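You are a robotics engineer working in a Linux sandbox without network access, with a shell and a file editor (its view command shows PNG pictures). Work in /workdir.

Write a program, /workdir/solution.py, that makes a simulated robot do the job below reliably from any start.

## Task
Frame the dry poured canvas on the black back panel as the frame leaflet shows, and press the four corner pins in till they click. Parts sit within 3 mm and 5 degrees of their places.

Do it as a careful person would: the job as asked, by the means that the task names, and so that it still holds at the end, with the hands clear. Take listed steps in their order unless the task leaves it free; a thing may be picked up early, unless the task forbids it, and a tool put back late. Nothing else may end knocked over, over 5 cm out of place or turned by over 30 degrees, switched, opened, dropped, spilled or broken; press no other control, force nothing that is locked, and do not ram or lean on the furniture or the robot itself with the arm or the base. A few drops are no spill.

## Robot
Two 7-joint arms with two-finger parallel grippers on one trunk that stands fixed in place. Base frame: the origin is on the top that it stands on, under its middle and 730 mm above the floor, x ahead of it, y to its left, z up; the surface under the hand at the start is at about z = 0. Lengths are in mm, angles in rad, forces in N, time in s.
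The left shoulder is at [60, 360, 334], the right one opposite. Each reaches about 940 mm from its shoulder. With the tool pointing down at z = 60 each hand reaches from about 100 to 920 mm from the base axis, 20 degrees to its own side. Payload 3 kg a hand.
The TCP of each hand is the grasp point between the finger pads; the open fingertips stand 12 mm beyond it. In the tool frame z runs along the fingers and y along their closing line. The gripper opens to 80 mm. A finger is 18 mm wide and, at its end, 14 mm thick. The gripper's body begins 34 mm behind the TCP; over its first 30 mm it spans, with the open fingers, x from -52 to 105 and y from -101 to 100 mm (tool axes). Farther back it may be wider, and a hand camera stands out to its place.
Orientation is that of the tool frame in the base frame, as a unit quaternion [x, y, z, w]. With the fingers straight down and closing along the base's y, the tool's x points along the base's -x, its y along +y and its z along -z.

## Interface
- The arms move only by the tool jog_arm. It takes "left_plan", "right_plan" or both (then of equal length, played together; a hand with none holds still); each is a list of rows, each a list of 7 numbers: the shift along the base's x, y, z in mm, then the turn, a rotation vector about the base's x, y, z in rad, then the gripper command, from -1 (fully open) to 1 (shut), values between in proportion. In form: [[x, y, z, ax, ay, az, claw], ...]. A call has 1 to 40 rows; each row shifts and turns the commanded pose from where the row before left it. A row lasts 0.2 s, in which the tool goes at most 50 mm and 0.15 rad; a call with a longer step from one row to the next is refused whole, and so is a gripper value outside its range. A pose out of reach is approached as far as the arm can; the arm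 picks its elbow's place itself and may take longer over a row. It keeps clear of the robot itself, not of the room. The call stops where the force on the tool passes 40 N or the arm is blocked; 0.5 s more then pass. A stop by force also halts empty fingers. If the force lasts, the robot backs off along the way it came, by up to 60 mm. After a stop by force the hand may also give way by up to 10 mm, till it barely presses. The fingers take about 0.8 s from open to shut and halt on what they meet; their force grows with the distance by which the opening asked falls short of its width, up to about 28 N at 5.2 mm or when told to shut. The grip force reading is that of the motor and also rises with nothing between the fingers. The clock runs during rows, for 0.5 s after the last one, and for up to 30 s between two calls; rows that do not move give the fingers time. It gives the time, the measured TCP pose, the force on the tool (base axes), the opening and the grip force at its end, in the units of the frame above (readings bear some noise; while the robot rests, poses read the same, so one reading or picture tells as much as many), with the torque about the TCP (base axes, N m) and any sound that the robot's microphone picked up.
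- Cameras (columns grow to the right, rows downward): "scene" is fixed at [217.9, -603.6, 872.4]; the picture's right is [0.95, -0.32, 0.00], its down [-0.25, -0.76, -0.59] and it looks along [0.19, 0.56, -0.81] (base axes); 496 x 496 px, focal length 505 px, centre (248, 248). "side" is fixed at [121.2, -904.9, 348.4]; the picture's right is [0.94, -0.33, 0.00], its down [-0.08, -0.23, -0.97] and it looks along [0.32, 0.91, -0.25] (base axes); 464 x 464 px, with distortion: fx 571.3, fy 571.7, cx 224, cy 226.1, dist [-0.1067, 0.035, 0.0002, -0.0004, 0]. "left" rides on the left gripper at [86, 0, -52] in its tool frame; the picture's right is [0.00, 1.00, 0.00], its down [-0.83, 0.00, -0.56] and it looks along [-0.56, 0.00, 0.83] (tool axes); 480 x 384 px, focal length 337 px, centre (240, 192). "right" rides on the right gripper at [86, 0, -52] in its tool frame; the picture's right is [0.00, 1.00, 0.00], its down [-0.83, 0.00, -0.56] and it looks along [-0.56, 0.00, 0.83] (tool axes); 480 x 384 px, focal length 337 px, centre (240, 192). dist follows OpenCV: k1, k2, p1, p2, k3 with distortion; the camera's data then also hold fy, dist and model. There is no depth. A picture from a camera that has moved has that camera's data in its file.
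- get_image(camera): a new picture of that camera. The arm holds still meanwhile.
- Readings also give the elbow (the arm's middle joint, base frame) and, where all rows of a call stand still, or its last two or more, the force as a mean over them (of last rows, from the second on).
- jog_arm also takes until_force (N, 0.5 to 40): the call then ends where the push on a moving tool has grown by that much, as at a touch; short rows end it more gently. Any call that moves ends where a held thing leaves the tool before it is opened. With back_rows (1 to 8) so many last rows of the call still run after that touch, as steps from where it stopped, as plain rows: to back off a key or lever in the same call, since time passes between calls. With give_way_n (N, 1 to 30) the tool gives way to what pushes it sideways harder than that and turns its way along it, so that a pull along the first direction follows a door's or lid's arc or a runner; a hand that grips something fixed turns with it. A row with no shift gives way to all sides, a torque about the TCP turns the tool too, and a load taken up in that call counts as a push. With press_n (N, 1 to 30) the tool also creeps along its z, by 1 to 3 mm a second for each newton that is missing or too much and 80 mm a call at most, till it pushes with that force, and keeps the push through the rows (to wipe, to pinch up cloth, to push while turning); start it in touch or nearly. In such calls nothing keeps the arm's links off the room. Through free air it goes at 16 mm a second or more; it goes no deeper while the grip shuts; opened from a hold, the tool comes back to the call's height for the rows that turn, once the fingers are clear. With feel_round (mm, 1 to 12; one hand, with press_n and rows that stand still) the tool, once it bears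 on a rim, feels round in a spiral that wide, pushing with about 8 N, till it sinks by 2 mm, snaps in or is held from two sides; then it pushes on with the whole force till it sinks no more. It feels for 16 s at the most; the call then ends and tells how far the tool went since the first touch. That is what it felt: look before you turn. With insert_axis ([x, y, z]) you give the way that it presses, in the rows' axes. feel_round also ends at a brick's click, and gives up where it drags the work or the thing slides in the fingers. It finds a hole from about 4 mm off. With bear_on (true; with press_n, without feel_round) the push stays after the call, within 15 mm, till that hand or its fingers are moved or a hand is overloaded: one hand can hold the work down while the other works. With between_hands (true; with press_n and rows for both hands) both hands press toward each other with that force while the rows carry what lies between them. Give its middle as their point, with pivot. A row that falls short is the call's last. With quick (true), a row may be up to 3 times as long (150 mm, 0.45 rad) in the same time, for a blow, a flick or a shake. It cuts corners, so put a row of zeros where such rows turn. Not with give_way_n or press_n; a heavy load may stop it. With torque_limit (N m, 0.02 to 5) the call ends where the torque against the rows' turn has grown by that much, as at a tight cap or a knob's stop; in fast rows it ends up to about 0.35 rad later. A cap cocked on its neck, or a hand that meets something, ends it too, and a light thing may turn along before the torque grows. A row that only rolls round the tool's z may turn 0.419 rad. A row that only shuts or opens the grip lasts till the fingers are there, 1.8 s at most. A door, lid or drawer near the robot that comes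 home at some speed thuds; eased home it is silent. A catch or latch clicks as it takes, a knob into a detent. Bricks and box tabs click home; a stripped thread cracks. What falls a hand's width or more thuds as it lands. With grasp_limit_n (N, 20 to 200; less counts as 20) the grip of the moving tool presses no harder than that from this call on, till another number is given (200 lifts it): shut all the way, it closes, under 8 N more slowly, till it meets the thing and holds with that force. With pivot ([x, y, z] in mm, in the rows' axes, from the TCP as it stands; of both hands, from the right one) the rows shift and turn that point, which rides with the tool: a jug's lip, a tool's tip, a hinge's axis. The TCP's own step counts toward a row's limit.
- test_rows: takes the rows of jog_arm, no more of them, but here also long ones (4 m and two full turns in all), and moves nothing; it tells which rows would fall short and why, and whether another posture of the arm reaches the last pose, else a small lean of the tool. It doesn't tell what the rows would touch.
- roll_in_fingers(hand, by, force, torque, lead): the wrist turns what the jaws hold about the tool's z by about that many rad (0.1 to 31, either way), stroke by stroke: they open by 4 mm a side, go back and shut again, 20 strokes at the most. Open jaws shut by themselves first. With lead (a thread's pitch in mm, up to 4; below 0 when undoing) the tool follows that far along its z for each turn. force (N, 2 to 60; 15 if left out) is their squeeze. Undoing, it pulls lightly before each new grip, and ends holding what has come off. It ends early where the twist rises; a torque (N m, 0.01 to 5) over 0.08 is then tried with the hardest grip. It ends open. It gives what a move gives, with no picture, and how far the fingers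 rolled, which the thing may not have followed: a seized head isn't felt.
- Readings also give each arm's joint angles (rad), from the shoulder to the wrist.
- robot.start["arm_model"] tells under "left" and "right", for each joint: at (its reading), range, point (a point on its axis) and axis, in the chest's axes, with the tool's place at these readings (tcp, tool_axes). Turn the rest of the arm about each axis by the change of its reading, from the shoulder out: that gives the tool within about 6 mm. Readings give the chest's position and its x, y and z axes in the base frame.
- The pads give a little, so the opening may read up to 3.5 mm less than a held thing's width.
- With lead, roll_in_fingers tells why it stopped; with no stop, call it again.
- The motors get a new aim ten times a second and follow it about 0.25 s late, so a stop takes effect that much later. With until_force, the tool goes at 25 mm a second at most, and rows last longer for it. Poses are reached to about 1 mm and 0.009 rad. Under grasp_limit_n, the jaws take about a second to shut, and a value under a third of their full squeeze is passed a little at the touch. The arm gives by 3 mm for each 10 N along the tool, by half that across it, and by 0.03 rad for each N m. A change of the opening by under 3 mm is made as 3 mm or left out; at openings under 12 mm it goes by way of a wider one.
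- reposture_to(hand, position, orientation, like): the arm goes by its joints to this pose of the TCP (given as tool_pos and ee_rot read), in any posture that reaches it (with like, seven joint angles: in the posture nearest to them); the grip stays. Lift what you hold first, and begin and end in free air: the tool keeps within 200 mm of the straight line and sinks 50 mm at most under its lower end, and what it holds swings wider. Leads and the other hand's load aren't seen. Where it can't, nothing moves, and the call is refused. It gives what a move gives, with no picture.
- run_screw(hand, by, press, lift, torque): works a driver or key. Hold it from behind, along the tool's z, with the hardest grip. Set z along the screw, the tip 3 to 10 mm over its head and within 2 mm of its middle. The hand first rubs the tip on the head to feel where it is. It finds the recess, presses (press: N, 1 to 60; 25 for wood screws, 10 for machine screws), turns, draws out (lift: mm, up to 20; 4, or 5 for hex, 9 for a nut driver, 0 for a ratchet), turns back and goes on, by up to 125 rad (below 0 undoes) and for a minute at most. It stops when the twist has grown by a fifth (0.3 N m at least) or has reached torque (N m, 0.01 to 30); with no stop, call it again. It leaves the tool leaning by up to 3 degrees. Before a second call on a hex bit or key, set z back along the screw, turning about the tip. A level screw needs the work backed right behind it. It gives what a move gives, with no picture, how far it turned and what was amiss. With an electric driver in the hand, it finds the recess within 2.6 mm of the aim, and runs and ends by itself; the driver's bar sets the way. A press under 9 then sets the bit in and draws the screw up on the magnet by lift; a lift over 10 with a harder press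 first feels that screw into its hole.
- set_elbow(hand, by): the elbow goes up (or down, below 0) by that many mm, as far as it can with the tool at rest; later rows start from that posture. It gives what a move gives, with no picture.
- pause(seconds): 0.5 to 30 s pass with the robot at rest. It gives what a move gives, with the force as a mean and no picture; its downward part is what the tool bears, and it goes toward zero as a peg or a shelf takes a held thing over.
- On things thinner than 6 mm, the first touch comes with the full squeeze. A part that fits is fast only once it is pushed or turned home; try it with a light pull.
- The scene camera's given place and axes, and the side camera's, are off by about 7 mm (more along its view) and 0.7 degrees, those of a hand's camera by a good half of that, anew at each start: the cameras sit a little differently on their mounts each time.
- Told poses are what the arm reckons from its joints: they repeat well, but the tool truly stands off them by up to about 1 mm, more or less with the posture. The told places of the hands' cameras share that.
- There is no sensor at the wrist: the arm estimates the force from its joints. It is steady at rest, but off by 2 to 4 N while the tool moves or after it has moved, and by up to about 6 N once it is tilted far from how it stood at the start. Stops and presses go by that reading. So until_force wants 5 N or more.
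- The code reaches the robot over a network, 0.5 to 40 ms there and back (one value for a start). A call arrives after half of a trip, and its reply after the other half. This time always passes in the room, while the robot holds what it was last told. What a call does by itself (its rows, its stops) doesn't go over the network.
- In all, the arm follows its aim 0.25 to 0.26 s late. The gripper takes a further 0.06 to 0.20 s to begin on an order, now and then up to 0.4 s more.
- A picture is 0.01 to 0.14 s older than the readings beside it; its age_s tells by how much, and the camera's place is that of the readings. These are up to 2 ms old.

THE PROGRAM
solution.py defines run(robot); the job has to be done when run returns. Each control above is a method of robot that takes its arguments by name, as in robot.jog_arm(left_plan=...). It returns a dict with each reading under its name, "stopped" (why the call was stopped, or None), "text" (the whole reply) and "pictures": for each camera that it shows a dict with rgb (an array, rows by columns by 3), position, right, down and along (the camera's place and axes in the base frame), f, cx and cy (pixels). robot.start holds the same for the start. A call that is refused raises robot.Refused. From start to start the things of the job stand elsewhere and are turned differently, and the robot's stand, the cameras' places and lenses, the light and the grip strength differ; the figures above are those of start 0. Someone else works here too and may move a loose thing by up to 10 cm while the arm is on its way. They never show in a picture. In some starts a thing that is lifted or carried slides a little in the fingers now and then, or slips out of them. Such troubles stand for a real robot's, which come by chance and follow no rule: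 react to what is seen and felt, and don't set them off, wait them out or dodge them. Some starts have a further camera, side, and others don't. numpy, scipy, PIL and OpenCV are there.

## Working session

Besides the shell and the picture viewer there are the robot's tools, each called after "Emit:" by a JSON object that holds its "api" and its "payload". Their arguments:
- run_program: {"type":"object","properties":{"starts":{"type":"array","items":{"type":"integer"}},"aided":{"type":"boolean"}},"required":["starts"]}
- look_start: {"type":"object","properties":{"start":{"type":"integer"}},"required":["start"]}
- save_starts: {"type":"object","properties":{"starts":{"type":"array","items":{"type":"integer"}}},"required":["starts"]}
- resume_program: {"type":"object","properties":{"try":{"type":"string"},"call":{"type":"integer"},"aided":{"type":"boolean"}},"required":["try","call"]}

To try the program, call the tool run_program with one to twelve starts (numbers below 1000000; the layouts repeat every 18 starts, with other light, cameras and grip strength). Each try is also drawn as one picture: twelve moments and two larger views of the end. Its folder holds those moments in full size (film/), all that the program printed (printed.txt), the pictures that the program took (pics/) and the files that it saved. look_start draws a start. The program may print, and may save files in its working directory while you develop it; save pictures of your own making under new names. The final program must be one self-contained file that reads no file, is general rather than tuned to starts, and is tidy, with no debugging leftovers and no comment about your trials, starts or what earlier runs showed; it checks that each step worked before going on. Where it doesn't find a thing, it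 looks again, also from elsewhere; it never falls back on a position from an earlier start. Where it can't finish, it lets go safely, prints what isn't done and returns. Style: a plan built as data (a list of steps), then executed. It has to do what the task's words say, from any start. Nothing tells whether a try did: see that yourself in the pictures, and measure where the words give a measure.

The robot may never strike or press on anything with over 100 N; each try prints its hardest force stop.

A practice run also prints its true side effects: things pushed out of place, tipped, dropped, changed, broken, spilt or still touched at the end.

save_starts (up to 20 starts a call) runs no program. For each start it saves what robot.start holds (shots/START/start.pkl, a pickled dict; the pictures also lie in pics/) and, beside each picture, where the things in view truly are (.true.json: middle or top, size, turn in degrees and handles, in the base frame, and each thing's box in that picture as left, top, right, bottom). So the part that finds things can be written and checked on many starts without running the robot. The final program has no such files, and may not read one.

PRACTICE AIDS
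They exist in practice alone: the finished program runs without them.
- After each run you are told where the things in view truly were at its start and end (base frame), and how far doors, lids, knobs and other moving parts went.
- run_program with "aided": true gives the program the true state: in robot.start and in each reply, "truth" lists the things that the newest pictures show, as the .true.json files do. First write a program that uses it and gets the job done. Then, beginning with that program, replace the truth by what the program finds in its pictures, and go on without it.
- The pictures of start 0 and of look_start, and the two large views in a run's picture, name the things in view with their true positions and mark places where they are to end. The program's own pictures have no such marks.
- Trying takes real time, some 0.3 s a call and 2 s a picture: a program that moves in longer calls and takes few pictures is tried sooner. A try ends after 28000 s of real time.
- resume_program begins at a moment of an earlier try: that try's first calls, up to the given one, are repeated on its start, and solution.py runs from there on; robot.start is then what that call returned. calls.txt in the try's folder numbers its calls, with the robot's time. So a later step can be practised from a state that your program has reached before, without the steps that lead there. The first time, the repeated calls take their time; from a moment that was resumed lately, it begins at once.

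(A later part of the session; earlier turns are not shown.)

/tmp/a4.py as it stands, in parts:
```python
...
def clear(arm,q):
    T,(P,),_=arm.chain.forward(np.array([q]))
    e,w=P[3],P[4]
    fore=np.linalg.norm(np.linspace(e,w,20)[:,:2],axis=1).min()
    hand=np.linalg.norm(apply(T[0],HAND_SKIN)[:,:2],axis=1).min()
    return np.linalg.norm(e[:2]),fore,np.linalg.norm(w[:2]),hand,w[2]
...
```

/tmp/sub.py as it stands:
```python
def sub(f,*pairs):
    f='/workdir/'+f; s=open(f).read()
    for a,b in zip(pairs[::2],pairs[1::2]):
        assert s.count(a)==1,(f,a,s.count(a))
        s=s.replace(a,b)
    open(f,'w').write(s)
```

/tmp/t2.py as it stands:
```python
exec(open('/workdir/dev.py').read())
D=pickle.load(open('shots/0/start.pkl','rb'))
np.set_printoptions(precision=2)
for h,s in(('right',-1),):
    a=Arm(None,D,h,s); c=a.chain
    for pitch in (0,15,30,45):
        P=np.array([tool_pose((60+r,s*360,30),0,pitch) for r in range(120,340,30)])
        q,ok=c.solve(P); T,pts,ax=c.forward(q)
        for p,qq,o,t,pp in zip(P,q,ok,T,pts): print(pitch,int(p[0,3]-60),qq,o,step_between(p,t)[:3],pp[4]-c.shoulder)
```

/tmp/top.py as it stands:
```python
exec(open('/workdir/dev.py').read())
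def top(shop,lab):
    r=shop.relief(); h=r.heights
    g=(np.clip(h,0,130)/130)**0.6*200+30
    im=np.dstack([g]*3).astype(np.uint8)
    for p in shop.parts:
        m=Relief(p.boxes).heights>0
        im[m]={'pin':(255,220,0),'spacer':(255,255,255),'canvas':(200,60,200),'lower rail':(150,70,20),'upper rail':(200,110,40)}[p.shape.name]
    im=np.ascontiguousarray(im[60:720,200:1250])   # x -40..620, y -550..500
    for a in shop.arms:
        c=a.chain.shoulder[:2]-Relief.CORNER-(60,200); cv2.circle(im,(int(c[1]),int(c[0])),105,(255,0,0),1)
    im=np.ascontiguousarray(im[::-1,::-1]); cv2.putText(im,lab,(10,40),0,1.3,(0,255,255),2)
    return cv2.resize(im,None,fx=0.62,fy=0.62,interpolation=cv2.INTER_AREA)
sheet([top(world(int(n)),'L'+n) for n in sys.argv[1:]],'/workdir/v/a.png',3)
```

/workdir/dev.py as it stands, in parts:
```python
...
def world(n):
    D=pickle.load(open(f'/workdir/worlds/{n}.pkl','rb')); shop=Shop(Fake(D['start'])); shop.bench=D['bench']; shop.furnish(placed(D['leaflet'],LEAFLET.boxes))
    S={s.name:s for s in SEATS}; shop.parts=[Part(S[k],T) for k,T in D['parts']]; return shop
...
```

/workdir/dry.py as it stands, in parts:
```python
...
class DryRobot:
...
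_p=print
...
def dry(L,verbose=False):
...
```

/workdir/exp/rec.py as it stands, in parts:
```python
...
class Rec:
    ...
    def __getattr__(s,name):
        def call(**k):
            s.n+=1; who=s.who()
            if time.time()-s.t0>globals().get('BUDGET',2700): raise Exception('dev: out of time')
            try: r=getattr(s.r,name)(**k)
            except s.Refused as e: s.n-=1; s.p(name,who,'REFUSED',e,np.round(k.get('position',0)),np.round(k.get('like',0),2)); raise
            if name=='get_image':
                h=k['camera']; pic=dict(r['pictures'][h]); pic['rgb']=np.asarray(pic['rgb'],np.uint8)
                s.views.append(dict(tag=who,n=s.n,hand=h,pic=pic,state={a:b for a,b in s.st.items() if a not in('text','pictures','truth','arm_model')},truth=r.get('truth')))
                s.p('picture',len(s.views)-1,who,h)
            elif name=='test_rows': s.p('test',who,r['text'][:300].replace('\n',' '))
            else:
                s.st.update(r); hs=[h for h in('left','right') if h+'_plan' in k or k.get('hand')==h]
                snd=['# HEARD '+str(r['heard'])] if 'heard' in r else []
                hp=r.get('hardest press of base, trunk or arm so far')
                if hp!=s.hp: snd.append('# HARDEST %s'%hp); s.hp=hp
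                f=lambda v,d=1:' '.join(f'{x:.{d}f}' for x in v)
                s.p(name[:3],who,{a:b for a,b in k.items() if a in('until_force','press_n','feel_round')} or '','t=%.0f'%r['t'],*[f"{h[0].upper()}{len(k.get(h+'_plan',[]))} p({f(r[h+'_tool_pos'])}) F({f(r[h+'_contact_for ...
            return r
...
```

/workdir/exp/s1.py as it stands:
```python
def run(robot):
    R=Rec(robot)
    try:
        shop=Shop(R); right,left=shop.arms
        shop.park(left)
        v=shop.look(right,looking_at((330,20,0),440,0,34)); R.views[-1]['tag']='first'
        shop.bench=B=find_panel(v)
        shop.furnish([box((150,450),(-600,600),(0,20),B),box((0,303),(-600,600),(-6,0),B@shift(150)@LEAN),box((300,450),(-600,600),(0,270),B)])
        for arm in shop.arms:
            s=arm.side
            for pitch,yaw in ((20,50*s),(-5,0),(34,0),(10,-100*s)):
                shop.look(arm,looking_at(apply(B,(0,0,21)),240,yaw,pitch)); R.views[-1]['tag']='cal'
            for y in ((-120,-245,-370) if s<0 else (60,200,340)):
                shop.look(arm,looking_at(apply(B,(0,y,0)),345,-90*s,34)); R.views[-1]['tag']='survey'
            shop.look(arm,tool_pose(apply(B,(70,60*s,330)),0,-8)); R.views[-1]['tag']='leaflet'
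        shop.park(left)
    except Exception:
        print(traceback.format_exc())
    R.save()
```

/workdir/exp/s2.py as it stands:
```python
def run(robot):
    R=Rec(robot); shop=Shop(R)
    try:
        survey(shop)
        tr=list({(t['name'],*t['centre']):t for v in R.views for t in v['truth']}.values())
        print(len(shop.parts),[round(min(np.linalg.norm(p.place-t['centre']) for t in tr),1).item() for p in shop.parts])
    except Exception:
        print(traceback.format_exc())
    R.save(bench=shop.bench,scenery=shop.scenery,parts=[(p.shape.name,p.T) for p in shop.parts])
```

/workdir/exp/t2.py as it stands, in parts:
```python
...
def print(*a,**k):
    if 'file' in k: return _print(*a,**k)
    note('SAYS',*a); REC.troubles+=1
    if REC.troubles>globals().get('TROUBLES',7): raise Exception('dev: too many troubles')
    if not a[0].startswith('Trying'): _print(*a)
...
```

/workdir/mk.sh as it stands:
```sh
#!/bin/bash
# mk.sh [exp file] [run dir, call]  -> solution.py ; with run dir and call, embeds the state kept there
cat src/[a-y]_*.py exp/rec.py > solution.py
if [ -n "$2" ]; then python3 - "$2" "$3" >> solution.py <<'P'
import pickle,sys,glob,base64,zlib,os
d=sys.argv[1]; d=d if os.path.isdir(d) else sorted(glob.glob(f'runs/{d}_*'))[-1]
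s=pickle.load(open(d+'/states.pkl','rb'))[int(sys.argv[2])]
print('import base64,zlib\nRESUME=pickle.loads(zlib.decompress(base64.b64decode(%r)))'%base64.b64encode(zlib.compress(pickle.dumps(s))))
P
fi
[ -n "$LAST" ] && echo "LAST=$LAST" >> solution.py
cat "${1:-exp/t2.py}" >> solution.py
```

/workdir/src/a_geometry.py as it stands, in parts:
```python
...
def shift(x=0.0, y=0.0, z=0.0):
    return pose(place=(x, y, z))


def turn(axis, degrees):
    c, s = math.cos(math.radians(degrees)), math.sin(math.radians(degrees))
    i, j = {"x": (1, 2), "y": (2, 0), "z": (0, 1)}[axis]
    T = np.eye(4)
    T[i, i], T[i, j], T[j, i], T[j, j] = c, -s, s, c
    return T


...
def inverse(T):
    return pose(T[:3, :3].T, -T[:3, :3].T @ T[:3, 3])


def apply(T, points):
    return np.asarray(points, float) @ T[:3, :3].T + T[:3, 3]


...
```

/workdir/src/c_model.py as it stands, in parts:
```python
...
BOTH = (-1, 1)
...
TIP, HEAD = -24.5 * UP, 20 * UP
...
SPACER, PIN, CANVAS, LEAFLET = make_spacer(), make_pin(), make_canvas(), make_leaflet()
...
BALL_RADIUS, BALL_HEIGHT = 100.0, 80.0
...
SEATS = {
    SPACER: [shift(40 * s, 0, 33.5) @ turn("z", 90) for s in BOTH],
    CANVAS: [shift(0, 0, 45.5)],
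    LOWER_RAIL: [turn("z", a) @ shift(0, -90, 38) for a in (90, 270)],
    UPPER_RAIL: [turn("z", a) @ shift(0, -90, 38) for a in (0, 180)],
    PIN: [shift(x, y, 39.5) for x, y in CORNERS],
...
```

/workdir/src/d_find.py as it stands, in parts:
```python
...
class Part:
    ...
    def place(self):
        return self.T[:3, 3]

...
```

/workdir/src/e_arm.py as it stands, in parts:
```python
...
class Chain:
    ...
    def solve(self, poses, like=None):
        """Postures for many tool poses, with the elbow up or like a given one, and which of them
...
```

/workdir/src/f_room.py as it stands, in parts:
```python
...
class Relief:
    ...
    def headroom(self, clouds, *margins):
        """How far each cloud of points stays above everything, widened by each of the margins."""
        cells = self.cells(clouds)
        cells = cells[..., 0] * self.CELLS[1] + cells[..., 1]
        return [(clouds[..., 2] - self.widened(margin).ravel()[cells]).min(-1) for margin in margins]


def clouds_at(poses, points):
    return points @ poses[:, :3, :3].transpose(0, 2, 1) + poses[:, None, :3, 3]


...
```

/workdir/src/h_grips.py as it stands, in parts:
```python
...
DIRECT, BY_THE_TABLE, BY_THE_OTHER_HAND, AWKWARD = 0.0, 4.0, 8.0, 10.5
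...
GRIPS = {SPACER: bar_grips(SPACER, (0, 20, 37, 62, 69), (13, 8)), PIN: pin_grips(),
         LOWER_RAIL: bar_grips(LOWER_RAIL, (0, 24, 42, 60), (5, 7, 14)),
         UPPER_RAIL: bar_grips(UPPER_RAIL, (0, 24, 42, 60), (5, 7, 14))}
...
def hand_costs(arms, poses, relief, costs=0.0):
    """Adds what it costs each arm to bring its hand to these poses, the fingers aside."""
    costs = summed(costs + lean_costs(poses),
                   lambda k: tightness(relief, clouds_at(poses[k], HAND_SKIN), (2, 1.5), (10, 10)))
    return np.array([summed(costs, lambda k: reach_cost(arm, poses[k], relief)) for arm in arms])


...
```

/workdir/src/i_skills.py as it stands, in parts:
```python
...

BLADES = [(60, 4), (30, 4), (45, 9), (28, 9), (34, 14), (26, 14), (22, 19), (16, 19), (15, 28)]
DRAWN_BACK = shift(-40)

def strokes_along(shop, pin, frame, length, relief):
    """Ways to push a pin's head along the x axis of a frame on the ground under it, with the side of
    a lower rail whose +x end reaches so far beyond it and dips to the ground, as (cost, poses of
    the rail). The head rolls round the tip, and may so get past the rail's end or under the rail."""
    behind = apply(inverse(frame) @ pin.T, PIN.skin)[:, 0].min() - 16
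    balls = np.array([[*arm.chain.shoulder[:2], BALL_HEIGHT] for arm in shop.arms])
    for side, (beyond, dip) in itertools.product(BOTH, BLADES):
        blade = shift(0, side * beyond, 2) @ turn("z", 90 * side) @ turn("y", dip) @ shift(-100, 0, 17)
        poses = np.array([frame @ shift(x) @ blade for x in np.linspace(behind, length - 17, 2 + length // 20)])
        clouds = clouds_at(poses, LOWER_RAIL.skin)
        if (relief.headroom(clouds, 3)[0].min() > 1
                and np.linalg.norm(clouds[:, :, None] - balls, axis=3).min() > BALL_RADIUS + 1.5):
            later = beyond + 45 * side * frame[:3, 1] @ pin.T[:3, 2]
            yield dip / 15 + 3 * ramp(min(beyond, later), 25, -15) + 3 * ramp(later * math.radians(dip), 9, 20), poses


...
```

```bash
cd /workdir && cat src/k_job.py; cat /tmp/s1.py; cat /tmp/s2.py; cat dev.py
```

```text
# ---------------------------------------------------------------------------------------------
# The job.
# ---------------------------------------------------------------------------------------------

SPARE_TRIES = 16


def picks_of(shop, part, to_seat):
    return picks_for(shop.arms, part, shop.free_seats(part.shape) if to_seat else [], shop.relief(part))


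def first_within_reach(shop, picks):
    return next((pick for pick in itertools.islice(picks, 40) if shop.within_reach(pick.arm, pick.part.T @ pick.grip)), None)


def move(shop, part, to_seat):
    """Takes a part to a free seat if that is wanted and can be done, or else to a better place."""
    pick = first_within_reach(shop, picks_of(shop, part, to_seat))
    if pick is None:
        return part.shape is PIN and sweep(shop, part) or drag(shop, part)
    take(shop, pick)
    if to_seat and pick.detour < BY_THE_TABLE and seat(shop, pick.arm):
        return
    handed = pick.detour >= BY_THE_OTHER_HAND and hand_over(shop, pick.arm)
    lay_down(shop, shop.other(pick.arm) if handed else pick.arm)


def sits(shop, part):
    """Whether a part lies flat in a seat. A bar that is down so far can only be on its pegs."""
    ends = [(s * part.shape.size[0] / 2, 0, 0) for s in BOTH]
    off = apply(part.T, ends) - apply(nearest_seat(shop, part), ends)
    if part.shape is CANVAS:
        return misfit(shop, part) < 4.5 and np.linalg.norm(off.mean(0)[:2]) < 2.3
    return part.shape is not PIN and misfit(shop, part) < 7 and abs(off[:, 2]).max() < 3


def on_panel(shop, part):
    return inside(apply(part.T, part.shape.skin), [box((-100, 100), (-100, 100), (PANEL_TOP, 200), shop.bench)]).any()


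def in_hole(shop, pin):
    return pin.T[2, 2] > 0.97 and any(math.dist(S[:2, 3], pin.place[:2]) < 4 for S in shop.free_seats(PIN))


def next_part(shop, shape):
    """The part to deal with next, and the arm for it. What lies on the panel comes first."""
    loose = [part for part in shop.parts if not part.seated]
    for part in loose:
        if part.shape is shape and (misfit(shop, part) < 12 or shape is PIN and in_hole(shop, part)):
            return part, shop.arm_at_work()
    parts = [part for part in loose if on_panel(shop, part)] or [part for part in loose if part.shape is shape]
    picks = [pick for part in parts if part.shape in GRIPS
             for pick in itertools.islice(picks_of(shop, part, part.shape is shape), 1)]
    if picks:
        pick = min(picks, key=lambda pick: pick.cost)
        return pick.part, pick.arm
    return parts[0], shop.nearer_arm(parts[0].place)


def advance(shop, shape):
    """Looks at one part, and does what brings the parts of this shape nearer to their seats."""
    if shop.missing([shape]):
        search(shop, shape)
    part, arm = next_part(shop, shape)
    if part.shape is PIN is shape and in_hole(shop, part):
        return press_pin(shop, part)
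    inspect(shop, arm, part)
    if part.shape is shape and sits(shop, part):
        part.T, part.seated = shift(*part.place[:2], nearest_seat(shop, part)[2, 3]) @ turn("z", heading(part.T[:3, 0])), True
    elif part.shape is CANVAS:
        lay_canvas(shop, part)
    else:
        move(shop, part, part.shape is shape)


def recover(shop):
    """Brings the hands, empty, up out of whatever went wrong."""
    shop.arm_at_work().shunned.append(shop.arm_at_work().goal)
    for arm in shop.arms:
        if arm.load and arm.opening < 1.5:
            arm.load.T = arm.T @ arm.hold
            shop.forget(arm.load)
            arm.load = None
        if arm.load:
            arm.move(shift(z=20) @ arm.aim, speed=6, exact=False)
            lay_down(shop, arm)
        elif arm.T[2, 3] < 120:
            arm.set_gap(min(max(arm.gap, arm.opening + 2 * RELEASE_GAP), FULL_OPENING))
            arm.move(hover_over(shop, arm.aim, 20), speed=8)


def persist(shop, action, done, tries):
    """Repeats an action till something is done, and recovers from each trouble on the way."""
    troubled = any(arm.load for arm in shop.arms)
    for _ in range(tries):
        try:
            if troubled:
                recover(shop)
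            troubled = False
            if done():
                return
            action()
        except Trouble as trouble:
            print(f"Trying again: {trouble}.")
            troubled = True
    if troubled or not done():
        raise Stuck("it was tried too often")


def assemble(shop, shape):
    persist(shop, lambda: advance(shop, shape), lambda: not shop.free_seats(shape), 4 * len(SEATS[shape]) + SPARE_TRIES)


def free_pins(shop):
    """Moves those pins into the open that the frame would box in, or that no hand can reach."""
    free = []

    def waiting():
        return [part for part in shop.parts if part.shape is PIN and part not in free]

    def free_one():
        if shop.missing([PIN]):
            search(shop, PIN)
        pin, bars = waiting()[0], [part for part in shop.parts if part.shape is not PIN]
        framed = Relief(shop.frame_before(PIN), shop.relief(pin, *bars))
        later = first_within_reach(shop, picks_for(shop.arms, pin, shop.free_seats(PIN), framed, AWKWARD))
        now = first_within_reach(shop, picks_for(shop.arms, pin, [], shop.relief(pin), later.cost - 1 if later else AWKWARD))
        if later and not now:
            return free.append(pin)
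        inspect(shop, now.arm if now else shop.nearer_arm(pin.place), pin)
        if now or not sweep(shop, pin):
            move(shop, pin, False)

    with contextlib.suppress(Stuck):
        persist(shop, free_one, lambda: not waiting() and not shop.missing([PIN]), 8 + SPARE_TRIES)


def clear_hands(shop):
    persist(shop, lambda: [shop.park(arm) for arm in shop.arms], lambda: all(arm.parked for arm in shop.arms), 4)


def give_up(shop):
    """Sets down whatever the hands hold, and takes them clear."""
    with contextlib.suppress(Trouble):
        recover(shop)
    for arm in shop.arms:
        with contextlib.suppress(Trouble):
            if arm.load:
                arm.touch(shift(z=FINGERTIP - arm.aim[2, 3]) @ arm.aim, 6, 5)
                let_go(shop, arm)
            shop.park(arm)


Step = collections.namedtuple("Step", "words action arguments")

PLAN = [
    Step("find the back panel and the parts", survey, ()),
    Step("set the two spacers on their pegs", assemble, (SPACER,)),
    Step("lay the canvas on the spacers", assemble, (CANVAS,)),
    Step("move pins out of the frame's way", free_pins, ()),
    Step("set the two lower rails on their pegs", assemble, (LOWER_RAIL,)),
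    Step("set the two upper rails across them", assemble, (UPPER_RAIL,)),
    Step("press the four corner pins in", assemble, (PIN,)),
    Step("take the hands clear", clear_hands, ()),
]


def run(robot):
    shop = Shop(robot)
    for number, step in enumerate(PLAN):
        try:
            step.action(shop, *step.arguments)
        except (Trouble, Stuck) as trouble:
            give_up(shop)
            print(f"Giving up: {trouble}. Not done: {'; '.join(step.words for step in PLAN[number:])}.")
            return
    print("The canvas is framed.")
__name__='x'
exec(open('/workdir/dry.py').read())
for L in map(int,sys.argv[1:]):
    SHOP=shop=world(L); shop.robot=R=DryRobot(shop); CUR=None; LOG.clear()
    for a in shop.arms: a.robot=R
    for sh in (SPACER,CANVAS):
        for p,S in zip([p for p in shop.parts if p.shape is sh],SEATS[sh]): p.T=shop.bench@S; p.seated=True
    pin=min((p for p in shop.parts if p.shape is PIN),key=lambda p:math.dist(p.place[:2],(60,-360)))
    t=time.time(); st=strokes(shop,pin); _p('L',L,'head',apply(pin.T,HEAD),'tip',apply(pin.T,TIP),len(st),'strokes %.1f s'%(time.time()-t))
    for c,P,_ in st[:4]: _p('  %.1f'%c,apply(P[0],(100,0,-17)),apply(P[-1],(100,0,-17)),'heading %.0f dip %.0f'%(heading(P[0][:3,0]),math.degrees(math.asin(-P[0][2,0]))))
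    _p(sweep(shop,pin),pin.place,'%.1f s'%(time.time()-t),LOG, 'cost after',pick_cost(shop.arms,pin,shop.free_seats(PIN),shop.relief(pin),14))
__name__='x'
exec(open('/workdir/dry.py').read())
L=1
SHOP=shop=world(L); shop.robot=R=DryRobot(shop); CUR=None; LOG.clear()
for sh in (SPACER,CANVAS):
    for p,S in zip([p for p in shop.parts if p.shape is sh],SEATS[sh]): p.T=shop.bench@S; p.seated=True
pin=min((p for p in shop.parts if p.shape is PIN),key=lambda p:math.dist(p.place[:2],(60,-360)))
_p(shop.bench[:3,3])
grips, relief = GRIPS[LOWER_RAIL], shop.relief(pin)
grips = grips.square[(grips.detours == DIRECT) & (grips.square[:, 0, 3] < -35) & (grips.square[:, 2, 3] < 20)]
widths = widths_across(LOWER_RAIL, grips)
ends = [(rail, turn("z", a)) for rail in shop.parts if rail.shape is LOWER_RAIL and not rail.seated for a in (0, 180)]
taking = np.array([pick_costs(shop.arms, rail.T @ spin @ grips, widths, shop.relief(rail)) for rail, spin in ends])
_p(len(grips)); _p(taking.min(0))
head=apply(pin.T,HEAD)
for angle in (70,80,90,100,230,240,250,260,270,280):
  for length in (45,110):
    frame=shift(*head[:2],0)@turn('z',angle)
    for c,poses in strokes_along(shop,pin,frame,length,relief):
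        h=np.max([hand_costs(shop.arms, T @ grips, relief) for T in poses[[0, len(poses) // 2, -1]]], 0)
        _p(angle,length,can_slide(apply(frame, 8 * circle(8)[0]), length*frame[:3,0], relief, 3),'dip %.0f'%math.degrees(math.asin(-poses[0][2,0])),'%.1f'%c,h.min(1),(h+taking).min((0,2)))
import pickle, glob, sys, os, time
for f in sorted(glob.glob('/workdir/src/[a-y]_*.py')):
    exec(compile(open(f).read(), f, 'exec'))
from PIL import Image
np.set_printoptions(precision=1,suppress=True,linewidth=200)
def overlay(view, items, scale=2, crop=None, boxes=()):
    im=cv2.resize(view.rgb.astype(np.uint8),None,fx=scale,fy=scale,interpolation=cv2.INTER_CUBIC)
    allp=[]
    for shape,T in items:
        at,px,n,_=view.drawn(shape,T,boxes); allp.append(px)
        for p in px: cv2.circle(im,tuple(np.round(((p+0.5)*scale-0.5)*16).astype(int)),12,(0,255,255),-1,cv2.LINE_AA,4)
    if crop is not None:
        c=np.concatenate(allp); c=(c.min(0)+c.max(0))/2*scale if len(c) else view.centre*scale
        im=cv2.getRectSubPix(im,crop,tuple(map(float,c)))
    return im[::-1,::-1]
def sheet(ims,out,cols):
    h=max(i.shape[0] for i in ims); w=max(i.shape[1] for i in ims)
    W=np.zeros((h*((len(ims)+cols-1)//cols),w*cols,3),np.uint8)
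    for j,i in enumerate(ims): W[j//cols*h:j//cols*h+i.shape[0],j%cols*w:j%cols*w+i.shape[1]]=i
    Image.fromarray(W).save(out)
def load(run):
    D=pickle.load(open(run+'/out.pkl','rb')); V=[]; L={'left':Lens(),'right':Lens()}
    for v in D['views']:
        h=v['hand']; s=v['state']; T=pose(Rotation.from_quat(s[h+'_ee_rot']).as_matrix(),s[h+'_tool_pos'])
        w=View(v['pic'],L[h],finger_blinds(T,s[h+'_gripper_width'])); w.tool=T; w.tag=v['tag']; w.truth=v['truth']; w.state=s; w.hand=h; V.append(w)
    return V
def truths(V):
    return list({(t['name'],*t['centre']):t for v in V for t in v.truth}.values())
NAMES={'spacer':'canvas spacer','lower rail':'lower frame rail','upper rail':'upper frame rail','pin':'corner pin','canvas':'dry poured canvas'}
class Fake:
    def __init__(s,start): s.start=start
def world(n):
    D=pickle.load(open(f'/workdir/worlds/{n}.pkl','rb')); shop=Shop(Fake(D['start'])); shop.bench=D['bench']; shop.furnish(placed(D['leaflet'],LEAFLET.boxes))
    S={s.name:s for s in SEATS}; shop.parts=[Part(S[k],T) for k,T in D['parts']]; return shop
def loaded(run):
    """views with calibrated lenses, and the states"""
    run=run if os.path.isdir(str(run)) else sorted(glob.glob(f'/workdir/runs/*start{run}'))[-1]
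    V=load(run); S=pickle.load(open(run+'/states.pkl','rb')); s=S[min(S)]
    for v,d in zip(V,pickle.load(open(run+'/out.pkl','rb'))['views']): v.n=d['n']; v.lens.error,v.lens.board_tints=s['lens'][v.hand=='left']
    return {v.n:v for v in V},S
def deg(T): return untwist(T)*[1,1,1,57.3,57.3,57.3]
def state(run,n):
    run=run if os.path.isdir(str(run)) else sorted(glob.glob(f'/workdir/runs/*start{run}'))[-1]
    S=pickle.load(open(run+'/states.pkl','rb')); s=S[max(k for k in S if k<=n)]
    D=pickle.load(open('/workdir/worlds/0.pkl','rb')); shop=Shop(Fake(dict(D['start'],arm_model=s['model'])))
    N={x.name:x for x in SEATS}; shop.bench=s['bench']; shop.furnish(s['backdrop'][:2] if 'backdrop' in s else s['scenery'][len(FIXTURES+PEG_BOXES):][:2])
    for k,T,seated in s['parts']: shop.parts.append(Part(N[k],T)); shop.parts[-1].seated=seated
    return shop
def desc(p):
    G=p.square; skew=math.degrees(np.linalg.norm(step_between(G,p.grip)[3:]))
    if p.part.shape is PIN: d='l%d%s'%(round(math.degrees(math.asin(-G[2,2]))),'' if G[2,0]<1e-6 else 'f')+('E' if abs(G[2,1])>.5 else 's' if apply(G,(0,0,8))[2]<12 else '')
    else: d='o%d/p%d'%(apply(G,(0,0,12))[0],round(math.degrees(math.asin(G[0,2]))))
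    return '%s%.1f(%s k%d d%.1f)'%(p.arm.name[0].upper(),p.cost,d,round(skew),p.detour)
```

```bash
cd /workdir && rm -f v/a.png && python3 /tmp/top.py 1 && python3 /tmp/s2.py; cat dry.py; ls runs | tail -30
```

```text
[353.2 -51.8   0. ]
25
[[0.6 0.5 0.3 0.2 0.2 0.6 0.3 0.2 0.2 0.2 0.2 0.3 1.9 1.6 0.8 0.2 0.2 0.2 0.6 0.2 0.2 0.2 0.2 0.3 1.6]
 [0.1 0.  0.  0.  0.  0.4 0.1 0.  0.  0.  0.  0.1 0.7 1.4 1.6 0.  0.  0.  0.4 0.1 0.  0.  0.  0.1 inf]]
70 45 True dip 28 5.6 [inf inf] [inf inf]
70 110 False dip 28 5.6 [inf inf] [inf inf]
80 45 True dip 28 5.6 [inf inf] [inf inf]
80 110 True dip 28 5.6 [inf inf] [inf inf]
90 45 True dip 19 4.5 [inf inf] [inf inf]
230 45 True dip 28 5.6 [inf inf] [inf inf]
230 110 True dip 28 5.6 [inf inf] [inf inf]
240 45 True dip 28 5.6 [inf inf] [inf inf]
240 110 True dip 28 5.6 [inf inf] [inf inf]
250 45 True dip 28 5.6 [inf inf] [inf inf]
250 110 True dip 28 5.6 [inf inf] [inf inf]
260 45 True dip 28 5.6 [inf inf] [inf inf]
260 110 True dip 28 5.6 [inf inf] [inf inf]
270 45 True dip 19 4.5 [inf inf] [inf inf]
# kinematic dry run with perfect perception:  python3 dry.py L...
import time,sys
exec(open('/workdir/dev.py').read())
class DryRobot:
    class Refused(Exception): pass
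    def __init__(s,shop): s.shop=shop; s.n=0
    def put(s,arm,q,T=None):
        T=arm.chain.forward(q[None])[0][0] if T is None else T; n=arm.name
        return {n+'_joint angles':q,n+'_tool_pos':T[:3,3],n+'_ee_rot':Rotation.from_matrix(T[:3,:3]).as_quat(),'stopped':None}
    def jog_arm(s,**k):
        s.n+=1; r={}
        for arm in s.shop.arms:
            rows=k.get(arm.name+'_plan')
            if rows:
                T=arm.T
                for row in rows: T=stepped(T,np.array(row[:6]))
                q,ok=arm.chain.solve(T[None],arm.reading('joint angles'))
                if not ok[0]: LOG.append('rows beyond limits %s %s q%s'%(arm.name,T[:3,3].round(),q[0].round(1)))
                r.update(s.put(arm,q[0],T)); r[arm.name+'_gripper_width']=max(arm.gap,(20 if s.shop.other(arm).load else WIDTH[0]) if arm.gap==0 else 0)
        return r
    def reposture_to(s,hand,position,like,orientation):
        s.n+=1; arm=s.shop.left if hand=='left' else s.shop.right
        return s.put(arm,np.array(like),pose(Rotation.from_quat(orientation).as_matrix(),position))
    def test_rows(s,**k): s.n+=1; return {'text':'ok'}
WIDTH=[0]; LOG=[]
Arm.look=lambda s:None
def inspect(shop,arm,part): close_views(shop,arm,part.shape,part.T,shop.scenery+shop.boxes(part))
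def last_look(*a): pass
def look_at_load(shop,arm): arm.load.T=arm.T@arm.hold
def edge_in(arm,t): return t
def feel_in(arm,goal,offsets,rim,depth,force): arm.move(shift(z=depth)@goal); return True
_take=take
def take(shop,pick):
    WIDTH[0]=widths_across(pick.part.shape,pick.square[None])[0]; LOG.append('PICK %s %s %s'%(pick.part.shape.name,apply(inverse(shop.bench),pick.part.place).round(),desc(pick))); _take(shop,pick)
_press=press_pin
def press_pin(shop,pin):
    try: _press(shop,pin)
    except Trouble as t:
        if 'its hole' not in str(t): raise
        shop.parts.append(pin)
    pin.seated=True; pin.T=nearest_seat(shop,pin)
def lay_canvas(shop,canvas):
    T=shift(*canvas.place)@turn('z',(heading(canvas.T[:3,0])+45)%90-45)
    for arm in shop.arms: arm.gap=80
    shop.park(shop.right)
    for arm in shop.arms[::-1]: shop.travel(arm,shift(z=45)@T@tool_pose((0,90*arm.side,5.5),-90*arm.side))
    canvas.T=shop.free_seats(CANVAS)[0]
    drive({arm:[shift(z=60)@canvas.T@tool_pose((0,98*arm.side,5.5),-90*arm.side)] for arm in shop.arms},30)
    for arm in shop.arms: shop.park(arm)
_route=route; STAT=[]
def route(arm,goal,relief,refused):
    t=time.time(); c=_route(arm,goal,relief,refused); qs=[arm.reading('joint angles')]+[q for _,q in c]
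    rooms=[room_along(arm,postures_between(a,b),relief,2).min() for a,b in zip(qs,qs[1:])]
    via=max([q[3]*(q[1]<-0.4) for q in qs[1:-1]],default=0); STAT.append((len(c),time.time()-t))
    if min(rooms)<5 or via>2.75: LOG.append('  route %s %s -> %s rooms %s via q3 %.2f'%(arm.name,arm.aim[:3,3].round(),[T[:3,3].round().tolist() for T,_ in c],np.round(rooms),via))
    return c
_p=print
def print(*a):
    LOG.append('SAYS '+keep('s')+a[0]+' goals %s'%[x.goal[:3,3].round().tolist() for x in SHOP.arms])
    if sum(l.startswith('SAYS') for l in LOG)>3: raise KeyboardInterrupt
def snap(shop): return dict(parts=[(p.shape.name,p.T.copy(),p.seated) for p in shop.parts],readings={k:v for k,v in shop.readings.items() if k.startswith(('left_','right_'))},arms=[(a.aim,a.gap,a.goal,list(a.shunned),a.hold,shop.parts.index(a.load) if a.load else None) for a in shop.arms])
def restore(L,k):
    global SHOP,CUR
    s=pickle.load(open(f'/tmp/dry{L}.pkl','rb'))[k]; SHOP=shop=world(L); N={x.name:x for x in SEATS}; shop.parts=[]; CUR=None
    for n,T,seated in s['parts']: shop.parts.append(Part(N[n],T)); shop.parts[-1].seated=seated
    shop.readings.update(s['readings']); shop.robot=R=DryRobot(shop)
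    for a,v in zip(shop.arms,s['arms']): a.aim,a.gap,a.goal,a.shunned,a.hold,i=v; a.load=None if i is None else shop.parts[i]; a.robot=R
    return shop
SNAPS=[]
def keep(tag):
    if CUR is not None: SNAPS.append(snap(SHOP)); pickle.dump(SNAPS,open(f'/tmp/dry{CUR}.pkl','wb')); return '#%d '%(len(SNAPS)-1)
    return ''
_adv=advance
def advance(shop,shape): LOG.append('PICKSTATE '+keep('a')); _adv(shop,shape)
def dry(L,verbose=False):
    global SHOP,CUR
    SHOP=shop=world(L); shop.robot=R=DryRobot(shop); LOG.clear(); STAT.clear(); SNAPS.clear(); t=time.time(); CUR=L
    for a in shop.arms: a.robot=R
    try:
        for st in PLAN[1:]: st.action(shop,*st.arguments)
        end='done'
    except (KeyboardInterrupt,Stuck,Trouble) as e: end='FAILED '+str(e)
    _p('L%d'%L,end,'picks',sum(l.startswith('PICK ') for l in LOG),'calls',R.n,'routes',len(STAT),'corners %.2f'%np.mean([s[0] for s in STAT]),'route cpu %.0f of %.0f'%(sum(s[1] for s in STAT),time.time()-t),flush=True)
    for l in dict.fromkeys(LOG):
        if verbose or not l.startswith('PICK'): _p('   ',l[:200])
    return shop
if __name__=='__main__':
    for L in sys.argv[1:]: dry(int(L),bool(os.environ.get('V')))
021_start213
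022_start213
023_start213
024_start214
025_start214
026_start214
027_start214
028_start214
029_start187
029_start189
030_start187
031_start196
032_start180
032_start187
032_start188
032_start193
032_start196
032_start197
033_start182
033_start187
033_start189
033_start193
033_start196
033_start197
034_start181
034_start184
034_start185
034_start191
034_start192
034_start195
```

View /workdir/v/a.png

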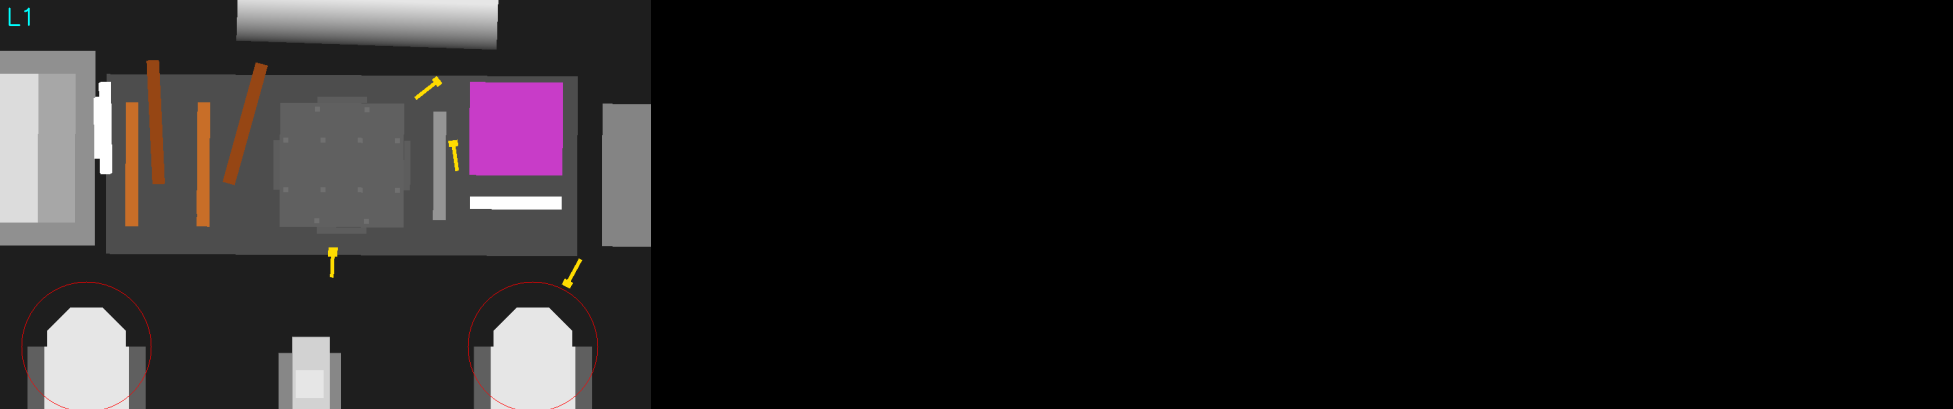

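```bash
cd /workdir && cat > /tmp/s3.py <<'E'
__name__='x'
exec(open('/workdir/dry.py').read())
L=1
SHOP=shop=world(L); shop.robot=R=DryRobot(shop); CUR=None; LOG.clear()
for sh in (SPACER,CANVAS):
    for p,S in zip([p for p in shop.parts if p.shape is sh],SEATS[sh]): p.T=shop.bench@S; p.seated=True
pin=min((p for p in shop.parts if p.shape is PIN),key=lambda p:math.dist(p.place[:2],(60,-360)))
grips, relief = GRIPS[LOWER_RAIL], shop.relief(pin)
grips = grips.square[(grips.detours == DIRECT) & (grips.square[:, 0, 3] < -35) & (grips.square[:, 2, 3] < 20)]
head=apply(pin.T,HEAD)
balls = np.array([[*arm.chain.shoulder[:2], BALL_HEIGHT] for arm in shop.arms])
arm=shop.right
for angle in (60,70,80,90,100):
  for length in (45,110):
    frame=shift(*head[:2],0)@turn('z',angle)
    behind = apply(inverse(frame) @ pin.T, PIN.skin)[:, 0].min() - 16
    for beyond in (4,8,12,16):
      for dip in (14,17,20,24,28):
        side=1
        blade = shift(0, side * beyond, 2) @ turn("z", 90 * side) @ turn("y", dip) @ shift(-100, 0, 17)
        poses = np.array([frame @ shift(x) @ blade for x in np.linspace(behind, length - 17, 2 + length // 20)])
        clouds = clouds_at(poses, LOWER_RAIL.skin)
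        hr=relief.headroom(clouds, 3)[0].min(); bl=np.linalg.norm(clouds[:, :, None] - balls, axis=3).min()-100
        if hr>1 and bl>1.5:
            h=np.max([hand_costs(shop.arms, T @ grips, relief) for T in poses[[0, len(poses) // 2, -1]]], 0)
            P=poses[0]@grips; a,ok=arm.chain.solve(P)
            _p(angle,length,beyond,dip,'hr %.1f ball %.1f'%(hr,bl),h.min(1),'reached',ok.sum(),'tcp',P[0][:3,3])
E
python3 /tmp/s3.py
```

```text
60 45 4 28 hr 2.0 ball 20.4 [inf inf] reached 0 tcp [ 256.5 -497.4  108.6]
60 45 8 28 hr 2.0 ball 16.6 [inf inf] reached 0 tcp [ 253.  -495.4  108.6]
60 45 12 24 hr 1.3 ball 15.4 [inf inf] reached 0 tcp [ 255.7 -496.9   99.5]
60 45 12 28 hr 2.0 ball 12.8 [inf inf] reached 0 tcp [ 249.6 -493.4  108.6]
60 45 16 24 hr 1.3 ball 11.8 [inf inf] reached 0 tcp [ 252.3 -494.9   99.5]
60 45 16 28 hr 2.0 ball 9.1 [inf inf] reached 0 tcp [ 246.1 -491.4  108.6]
70 45 4 28 hr 2.0 ball 19.2 [inf inf] reached 0 tcp [ 268.8 -481.1  108.6]
70 45 8 28 hr 2.0 ball 15.4 [inf inf] reached 0 tcp [ 265.  -479.7  108.6]
70 45 12 28 hr 2.0 ball 11.6 [inf inf] reached 0 tcp [ 261.2 -478.4  108.6]
70 45 16 24 hr 1.3 ball 10.6 [inf inf] reached 0 tcp [ 264.2 -479.4   99.5]
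70 45 16 28 hr 2.0 ball 7.9 [inf inf] reached 0 tcp [ 257.5 -477.   108.6]
70 110 8 28 hr 1.3 ball 15.4 [inf inf] reached 0 tcp [ 265.  -479.7  108.6]
70 110 12 28 hr 1.3 ball 11.6 [inf inf] reached 0 tcp [ 261.2 -478.4  108.6]
70 110 16 24 hr 1.3 ball 10.6 [inf inf] reached 0 tcp [ 264.2 -479.4   99.5]
70 110 16 28 hr 2.0 ball 7.9 [inf inf] reached 0 tcp [ 257.5 -477.   108.6]
80 45 12 28 hr 2.0 ball 7.2 [inf inf] reached 0 tcp [ 269.4 -466.9  108.6]
80 45 16 28 hr 2.0 ball 3.5 [inf inf] reached 0 tcp [ 265.5 -466.2  108.6]
80 110 12 28 hr 2.0 ball 7.2 [inf inf] reached 0 tcp [ 269.4 -466.9  108.6]
80 110 16 28 hr 2.0 ball 3.5 [inf inf] reached 0 tcp [ 265.5 -466.2  108.6]
90 45 4 14 hr 1.6 ball 13.5 [0.6 inf] reached 2 tcp [ 306.8 -454.1   74.8]
90 45 4 17 hr 2.0 ball 12.9 [0.9 inf] reached 2 tcp [ 302.7 -454.1   82.5]
90 45 4 20 hr 2.0 ball 12.4 [inf inf] reached 1 tcp [ 298.3 -454.1   90. ]
90 45 4 24 hr 2.0 ball 11.1 [inf inf] reached 0 tcp [ 291.8 -454.1   99.5]
90 45 4 28 hr 2.0 ball 8.5 [inf inf] reached 0 tcp [ 284.7 -454.1  108.6]
90 45 8 14 hr 2.0 ball 10.2 [0.7 inf] reached 2 tcp [ 302.8 -454.1   74.8]
90 45 8 17 hr 2.0 ball 9.6 [ 1. inf] reached 2 tcp [ 298.7 -454.1   82.5]
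90 45 8 20 hr 2.0 ball 9.1 [inf inf] reached 1 tcp [ 294.3 -454.1   90. ]
90 45 8 24 hr 2.0 ball 7.5 [inf inf] reached 0 tcp [ 287.8 -454.1   99.5]
90 45 8 28 hr 2.0 ball 4.8 [inf inf] reached 0 tcp [ 280.7 -454.1  108.6]
90 45 12 14 hr 2.0 ball 7.0 [0.7 inf] reached 2 tcp [ 298.8 -454.1   74.8]
90 45 12 17 hr 2.0 ball 6.4 [ 1. inf] reached 1 tcp [ 294.7 -454.1   82.5]
90 45 12 20 hr 2.0 ball 5.9 [inf inf] reached 0 tcp [ 290.3 -454.1   90. ]
90 45 12 24 hr 2.0 ball 3.8 [inf inf] reached 0 tcp [ 283.8 -454.1   99.5]
90 45 16 14 hr 2.0 ball 3.8 [0.8 inf] reached 2 tcp [ 294.8 -454.1   74.8]
90 45 16 17 hr 2.0 ball 3.3 [inf inf] reached 1 tcp [ 290.7 -454.1   82.5]
90 45 16 20 hr 2.0 ball 2.8 [inf inf] reached 0 tcp [ 286.3 -454.1   90. ]
90 110 4 14 hr 1.6 ball 12.1 [0.6 inf] reached 2 tcp [ 306.8 -454.1   74.8]
90 110 4 17 hr 2.0 ball 11.6 [0.9 inf] reached 2 tcp [ 302.7 -454.1   82.5]
90 110 4 20 hr 2.0 ball 11.0 [inf inf] reached 1 tcp [ 298.3 -454.1   90. ]
90 110 4 24 hr 2.0 ball 9.8 [inf inf] reached 0 tcp [ 291.8 -454.1   99.5]
90 110 4 28 hr 2.0 ball 7.1 [inf inf] reached 0 tcp [ 284.7 -454.1  108.6]
90 110 8 14 hr 2.0 ball 8.8 [0.7 inf] reached 2 tcp [ 302.8 -454.1   74.8]
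90 110 8 17 hr 2.0 ball 8.3 [ 1. inf] reached 2 tcp [ 298.7 -454.1   82.5]
90 110 8 20 hr 2.0 ball 7.7 [inf inf] reached 1 tcp [ 294.3 -454.1   90. ]
90 110 8 24 hr 2.0 ball 6.1 [inf inf] reached 0 tcp [ 287.8 -454.1   99.5]
90 110 8 28 hr 2.0 ball 3.4 [inf inf] reached 0 tcp [ 280.7 -454.1  108.6]
90 110 12 14 hr 2.0 ball 5.6 [0.7 inf] reached 2 tcp [ 298.8 -454.1   74.8]
90 110 12 17 hr 2.0 ball 5.0 [ 1. inf] reached 1 tcp [ 294.7 -454.1   82.5]
90 110 12 20 hr 2.0 ball 4.5 [inf inf] reached 0 tcp [ 290.3 -454.1   90. ]
90 110 12 24 hr 2.0 ball 2.3 [inf inf] reached 0 tcp [ 283.8 -454.1   99.5]
90 110 16 14 hr 2.0 ball 2.3 [0.8 inf] reached 2 tcp [ 294.8 -454.1   74.8]
90 110 16 17 hr 2.0 ball 1.8 [inf inf] reached 1 tcp [ 290.7 -454.1   82.5]
100 45 4 14 hr 1.6 ball 8.5 [0.8 inf] reached 2 tcp [ 312.3 -434.5   74.8]
100 45 4 17 hr 2.0 ball 8.0 [inf inf] reached 2 tcp [ 308.4 -435.2   82.5]
100 45 4 20 hr 2.0 ball 7.5 [inf inf] reached 1 tcp [ 304. -436.   90.]
100 45 4 24 hr 2.0 ball 5.1 [inf inf] reached 0 tcp [ 297.6 -437.1   99.5]
100 45 4 28 hr 2.0 ball 2.7 [inf inf] reached 0 tcp [ 290.6 -438.4  108.6]
100 45 8 14 hr 1.6 ball 5.5 [0.8 inf] reached 2 tcp [ 308.4 -435.2   74.8]
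100 45 8 17 hr 2.0 ball 5.0 [inf inf] reached 1 tcp [ 304.4 -435.9   82.5]
100 45 8 20 hr 2.0 ball 4.2 [inf inf] reached 0 tcp [ 300.1 -436.7   90. ]
100 45 8 24 hr 2.0 ball 1.7 [inf inf] reached 0 tcp [ 293.7 -437.8   99.5]
100 45 12 14 hr 2.0 ball 2.6 [0.9 inf] reached 2 tcp [ 304.4 -435.9   74.8]
100 45 12 17 hr 2.0 ball 2.1 [inf inf] reached 1 tcp [ 300.5 -436.6   82.5]
100 110 4 14 hr 1.6 ball 2.9 [0.8 inf] reached 2 tcp [ 312.3 -434.5   74.8]
100 110 4 17 hr 2.0 ball 2.4 [inf inf] reached 2 tcp [ 308.4 -435.2   82.5]
100 110 4 20 hr 2.0 ball 1.9 [inf inf] reached 1 tcp [ 304. -436.   90.]
```

```bash
cd /workdir && cat > /tmp/e.py <<'E'
exec(open('/tmp/sub.py').read())
sub('src/i_skills.py',
'''BLADES = [(60, 4), (30, 4), (45, 9), (28, 9), (34, 14), (26, 14), (22, 19), (16, 19), (15, 28)]
DRAWN_BACK''','''DRAWN_BACK''',
'''    for side, (beyond, dip) in itertools.product(BOTH, BLADES):
        blade''','''    for side, beyond, dip in itertools.product(BOTH, (13, 20, 28, 40, 60), (4, 9, 14, 19, 28)):
        blade''')
E
python3 /tmp/e.py; time python3 /tmp/s1.py 1 5 11 15
```

```text
L 1 head [ 162.  -415.6    7.8] tip [ 200.8 -436.7    2.6] 20 strokes 23.7 s
  13.2 [ 149.  -454.1    2. ] [ 149.  -272.6    2. ] heading 180 dip 14
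  14.1 [ 156.5 -385.1    2. ] [  98.2 -486.1    2. ] heading 150 dip 28
  14.6 [ 162.6 -388.6    2. ] [ 104.3 -489.6    2. ] heading 150 dip 28
  14.8 [ 149.  -454.1    2. ] [ 149.  -272.6    2. ] heading 180 dip 19
True [ 179.5 -265.1    5.4] 63.8 s ['PICK lower rail [ 66. 156.  29.] R2.6(o58/p-40 k0 d4.0)'] cost after 8.628186404985165
L 5 head [ 193.3 -333.3    8.5] tip [ 175.4 -373.6    2.4] 45 strokes 28.3 s
  10.2 [ 163.2 -392.8    2. ] [ 137.8 -248.7    2. ] heading -170 dip 28
  10.5 [ 163.2 -392.8    2. ] [ 118.7 -140.4    2. ] heading -170 dip 28
  10.5 [ 172.4 -392.8    2. ] [ 106.8 -212.6    2. ] heading -160 dip 28
  10.7 [ 153.3 -390.2    2. ] [ 153.3 -240.3    2. ] heading 180 dip 19
True [ 166.2 -243.1    5.8] 67.0 s ['PICK lower rail [ 38. 278.  29.] L1.2(o57/p-30 k0 d4.0)'] cost after 6.608357198647244
L 11 head [ 145.2 -261.3    7.8] tip [ 133.1 -218.8    2.2] 19 strokes 32.9 s
  11.0 [ 129.1 -285.6    2. ] [ 109.3 -173.1    2. ] heading -170 dip 28
  11.1 [ 121.3 -286.9    2. ] [ 112.7 -238.5    2. ] heading -170 dip 19
  11.3 [ 133.6 -287.9    2. ] [  94.6 -180.7    2. ] heading -160 dip 28
  11.4 [ 129.1 -285.6    2. ] [ 100.6 -123.9    2. ] heading -170 dip 28
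True [ 120.6 -133.9    5.3] 78.0 s ['PICK lower rail [ -1. 281.  29.] L0.8(o58/p-40 k0 d4.0)'] cost after 7.576758699953366
L 15 head [ 165.1 -340.1    7.9] tip [ 179.2 -298.2    3. ] 22 strokes 29.4 s
  10.1 [ 145.1 -362.4    2. ] [ 145.1 -247.1    2. ] heading 180 dip 14
  10.6 [ 152.1 -362.4    2. ] [ 152.1 -247.1    2. ] heading 180 dip 14
  11.0 [ 152.1 -362.4    2. ] [ 152.1 -247.1    2. ] heading 180 dip 19
  11.1 [ 148.6 -358.9    2. ] [ 162.4 -280.7    2. ] heading 170 dip 14
True [ 171.5 -211.3    5.7] 69.7 s ['PICK lower rail [  1. 280.  28.] L0.9(o56/p-18 k0 d4.0)'] cost after 7.7295464886396275
real	4m56.053s
user	4m42.782s
sys	0m12.655s
```

```bash
cd /workdir && sed -i "s/globals().get('TROUBLES',7)/globals().get('TROUBLES',11)/" exp/t2.py && sed -i "s/globals().get('BUDGET',2700)/globals().get('BUDGET',3000)/" exp/rec.py && ./mk.sh && python3 -c "import ast;ast.parse(open('solution.py').read())"
```

```text
(no output)
```

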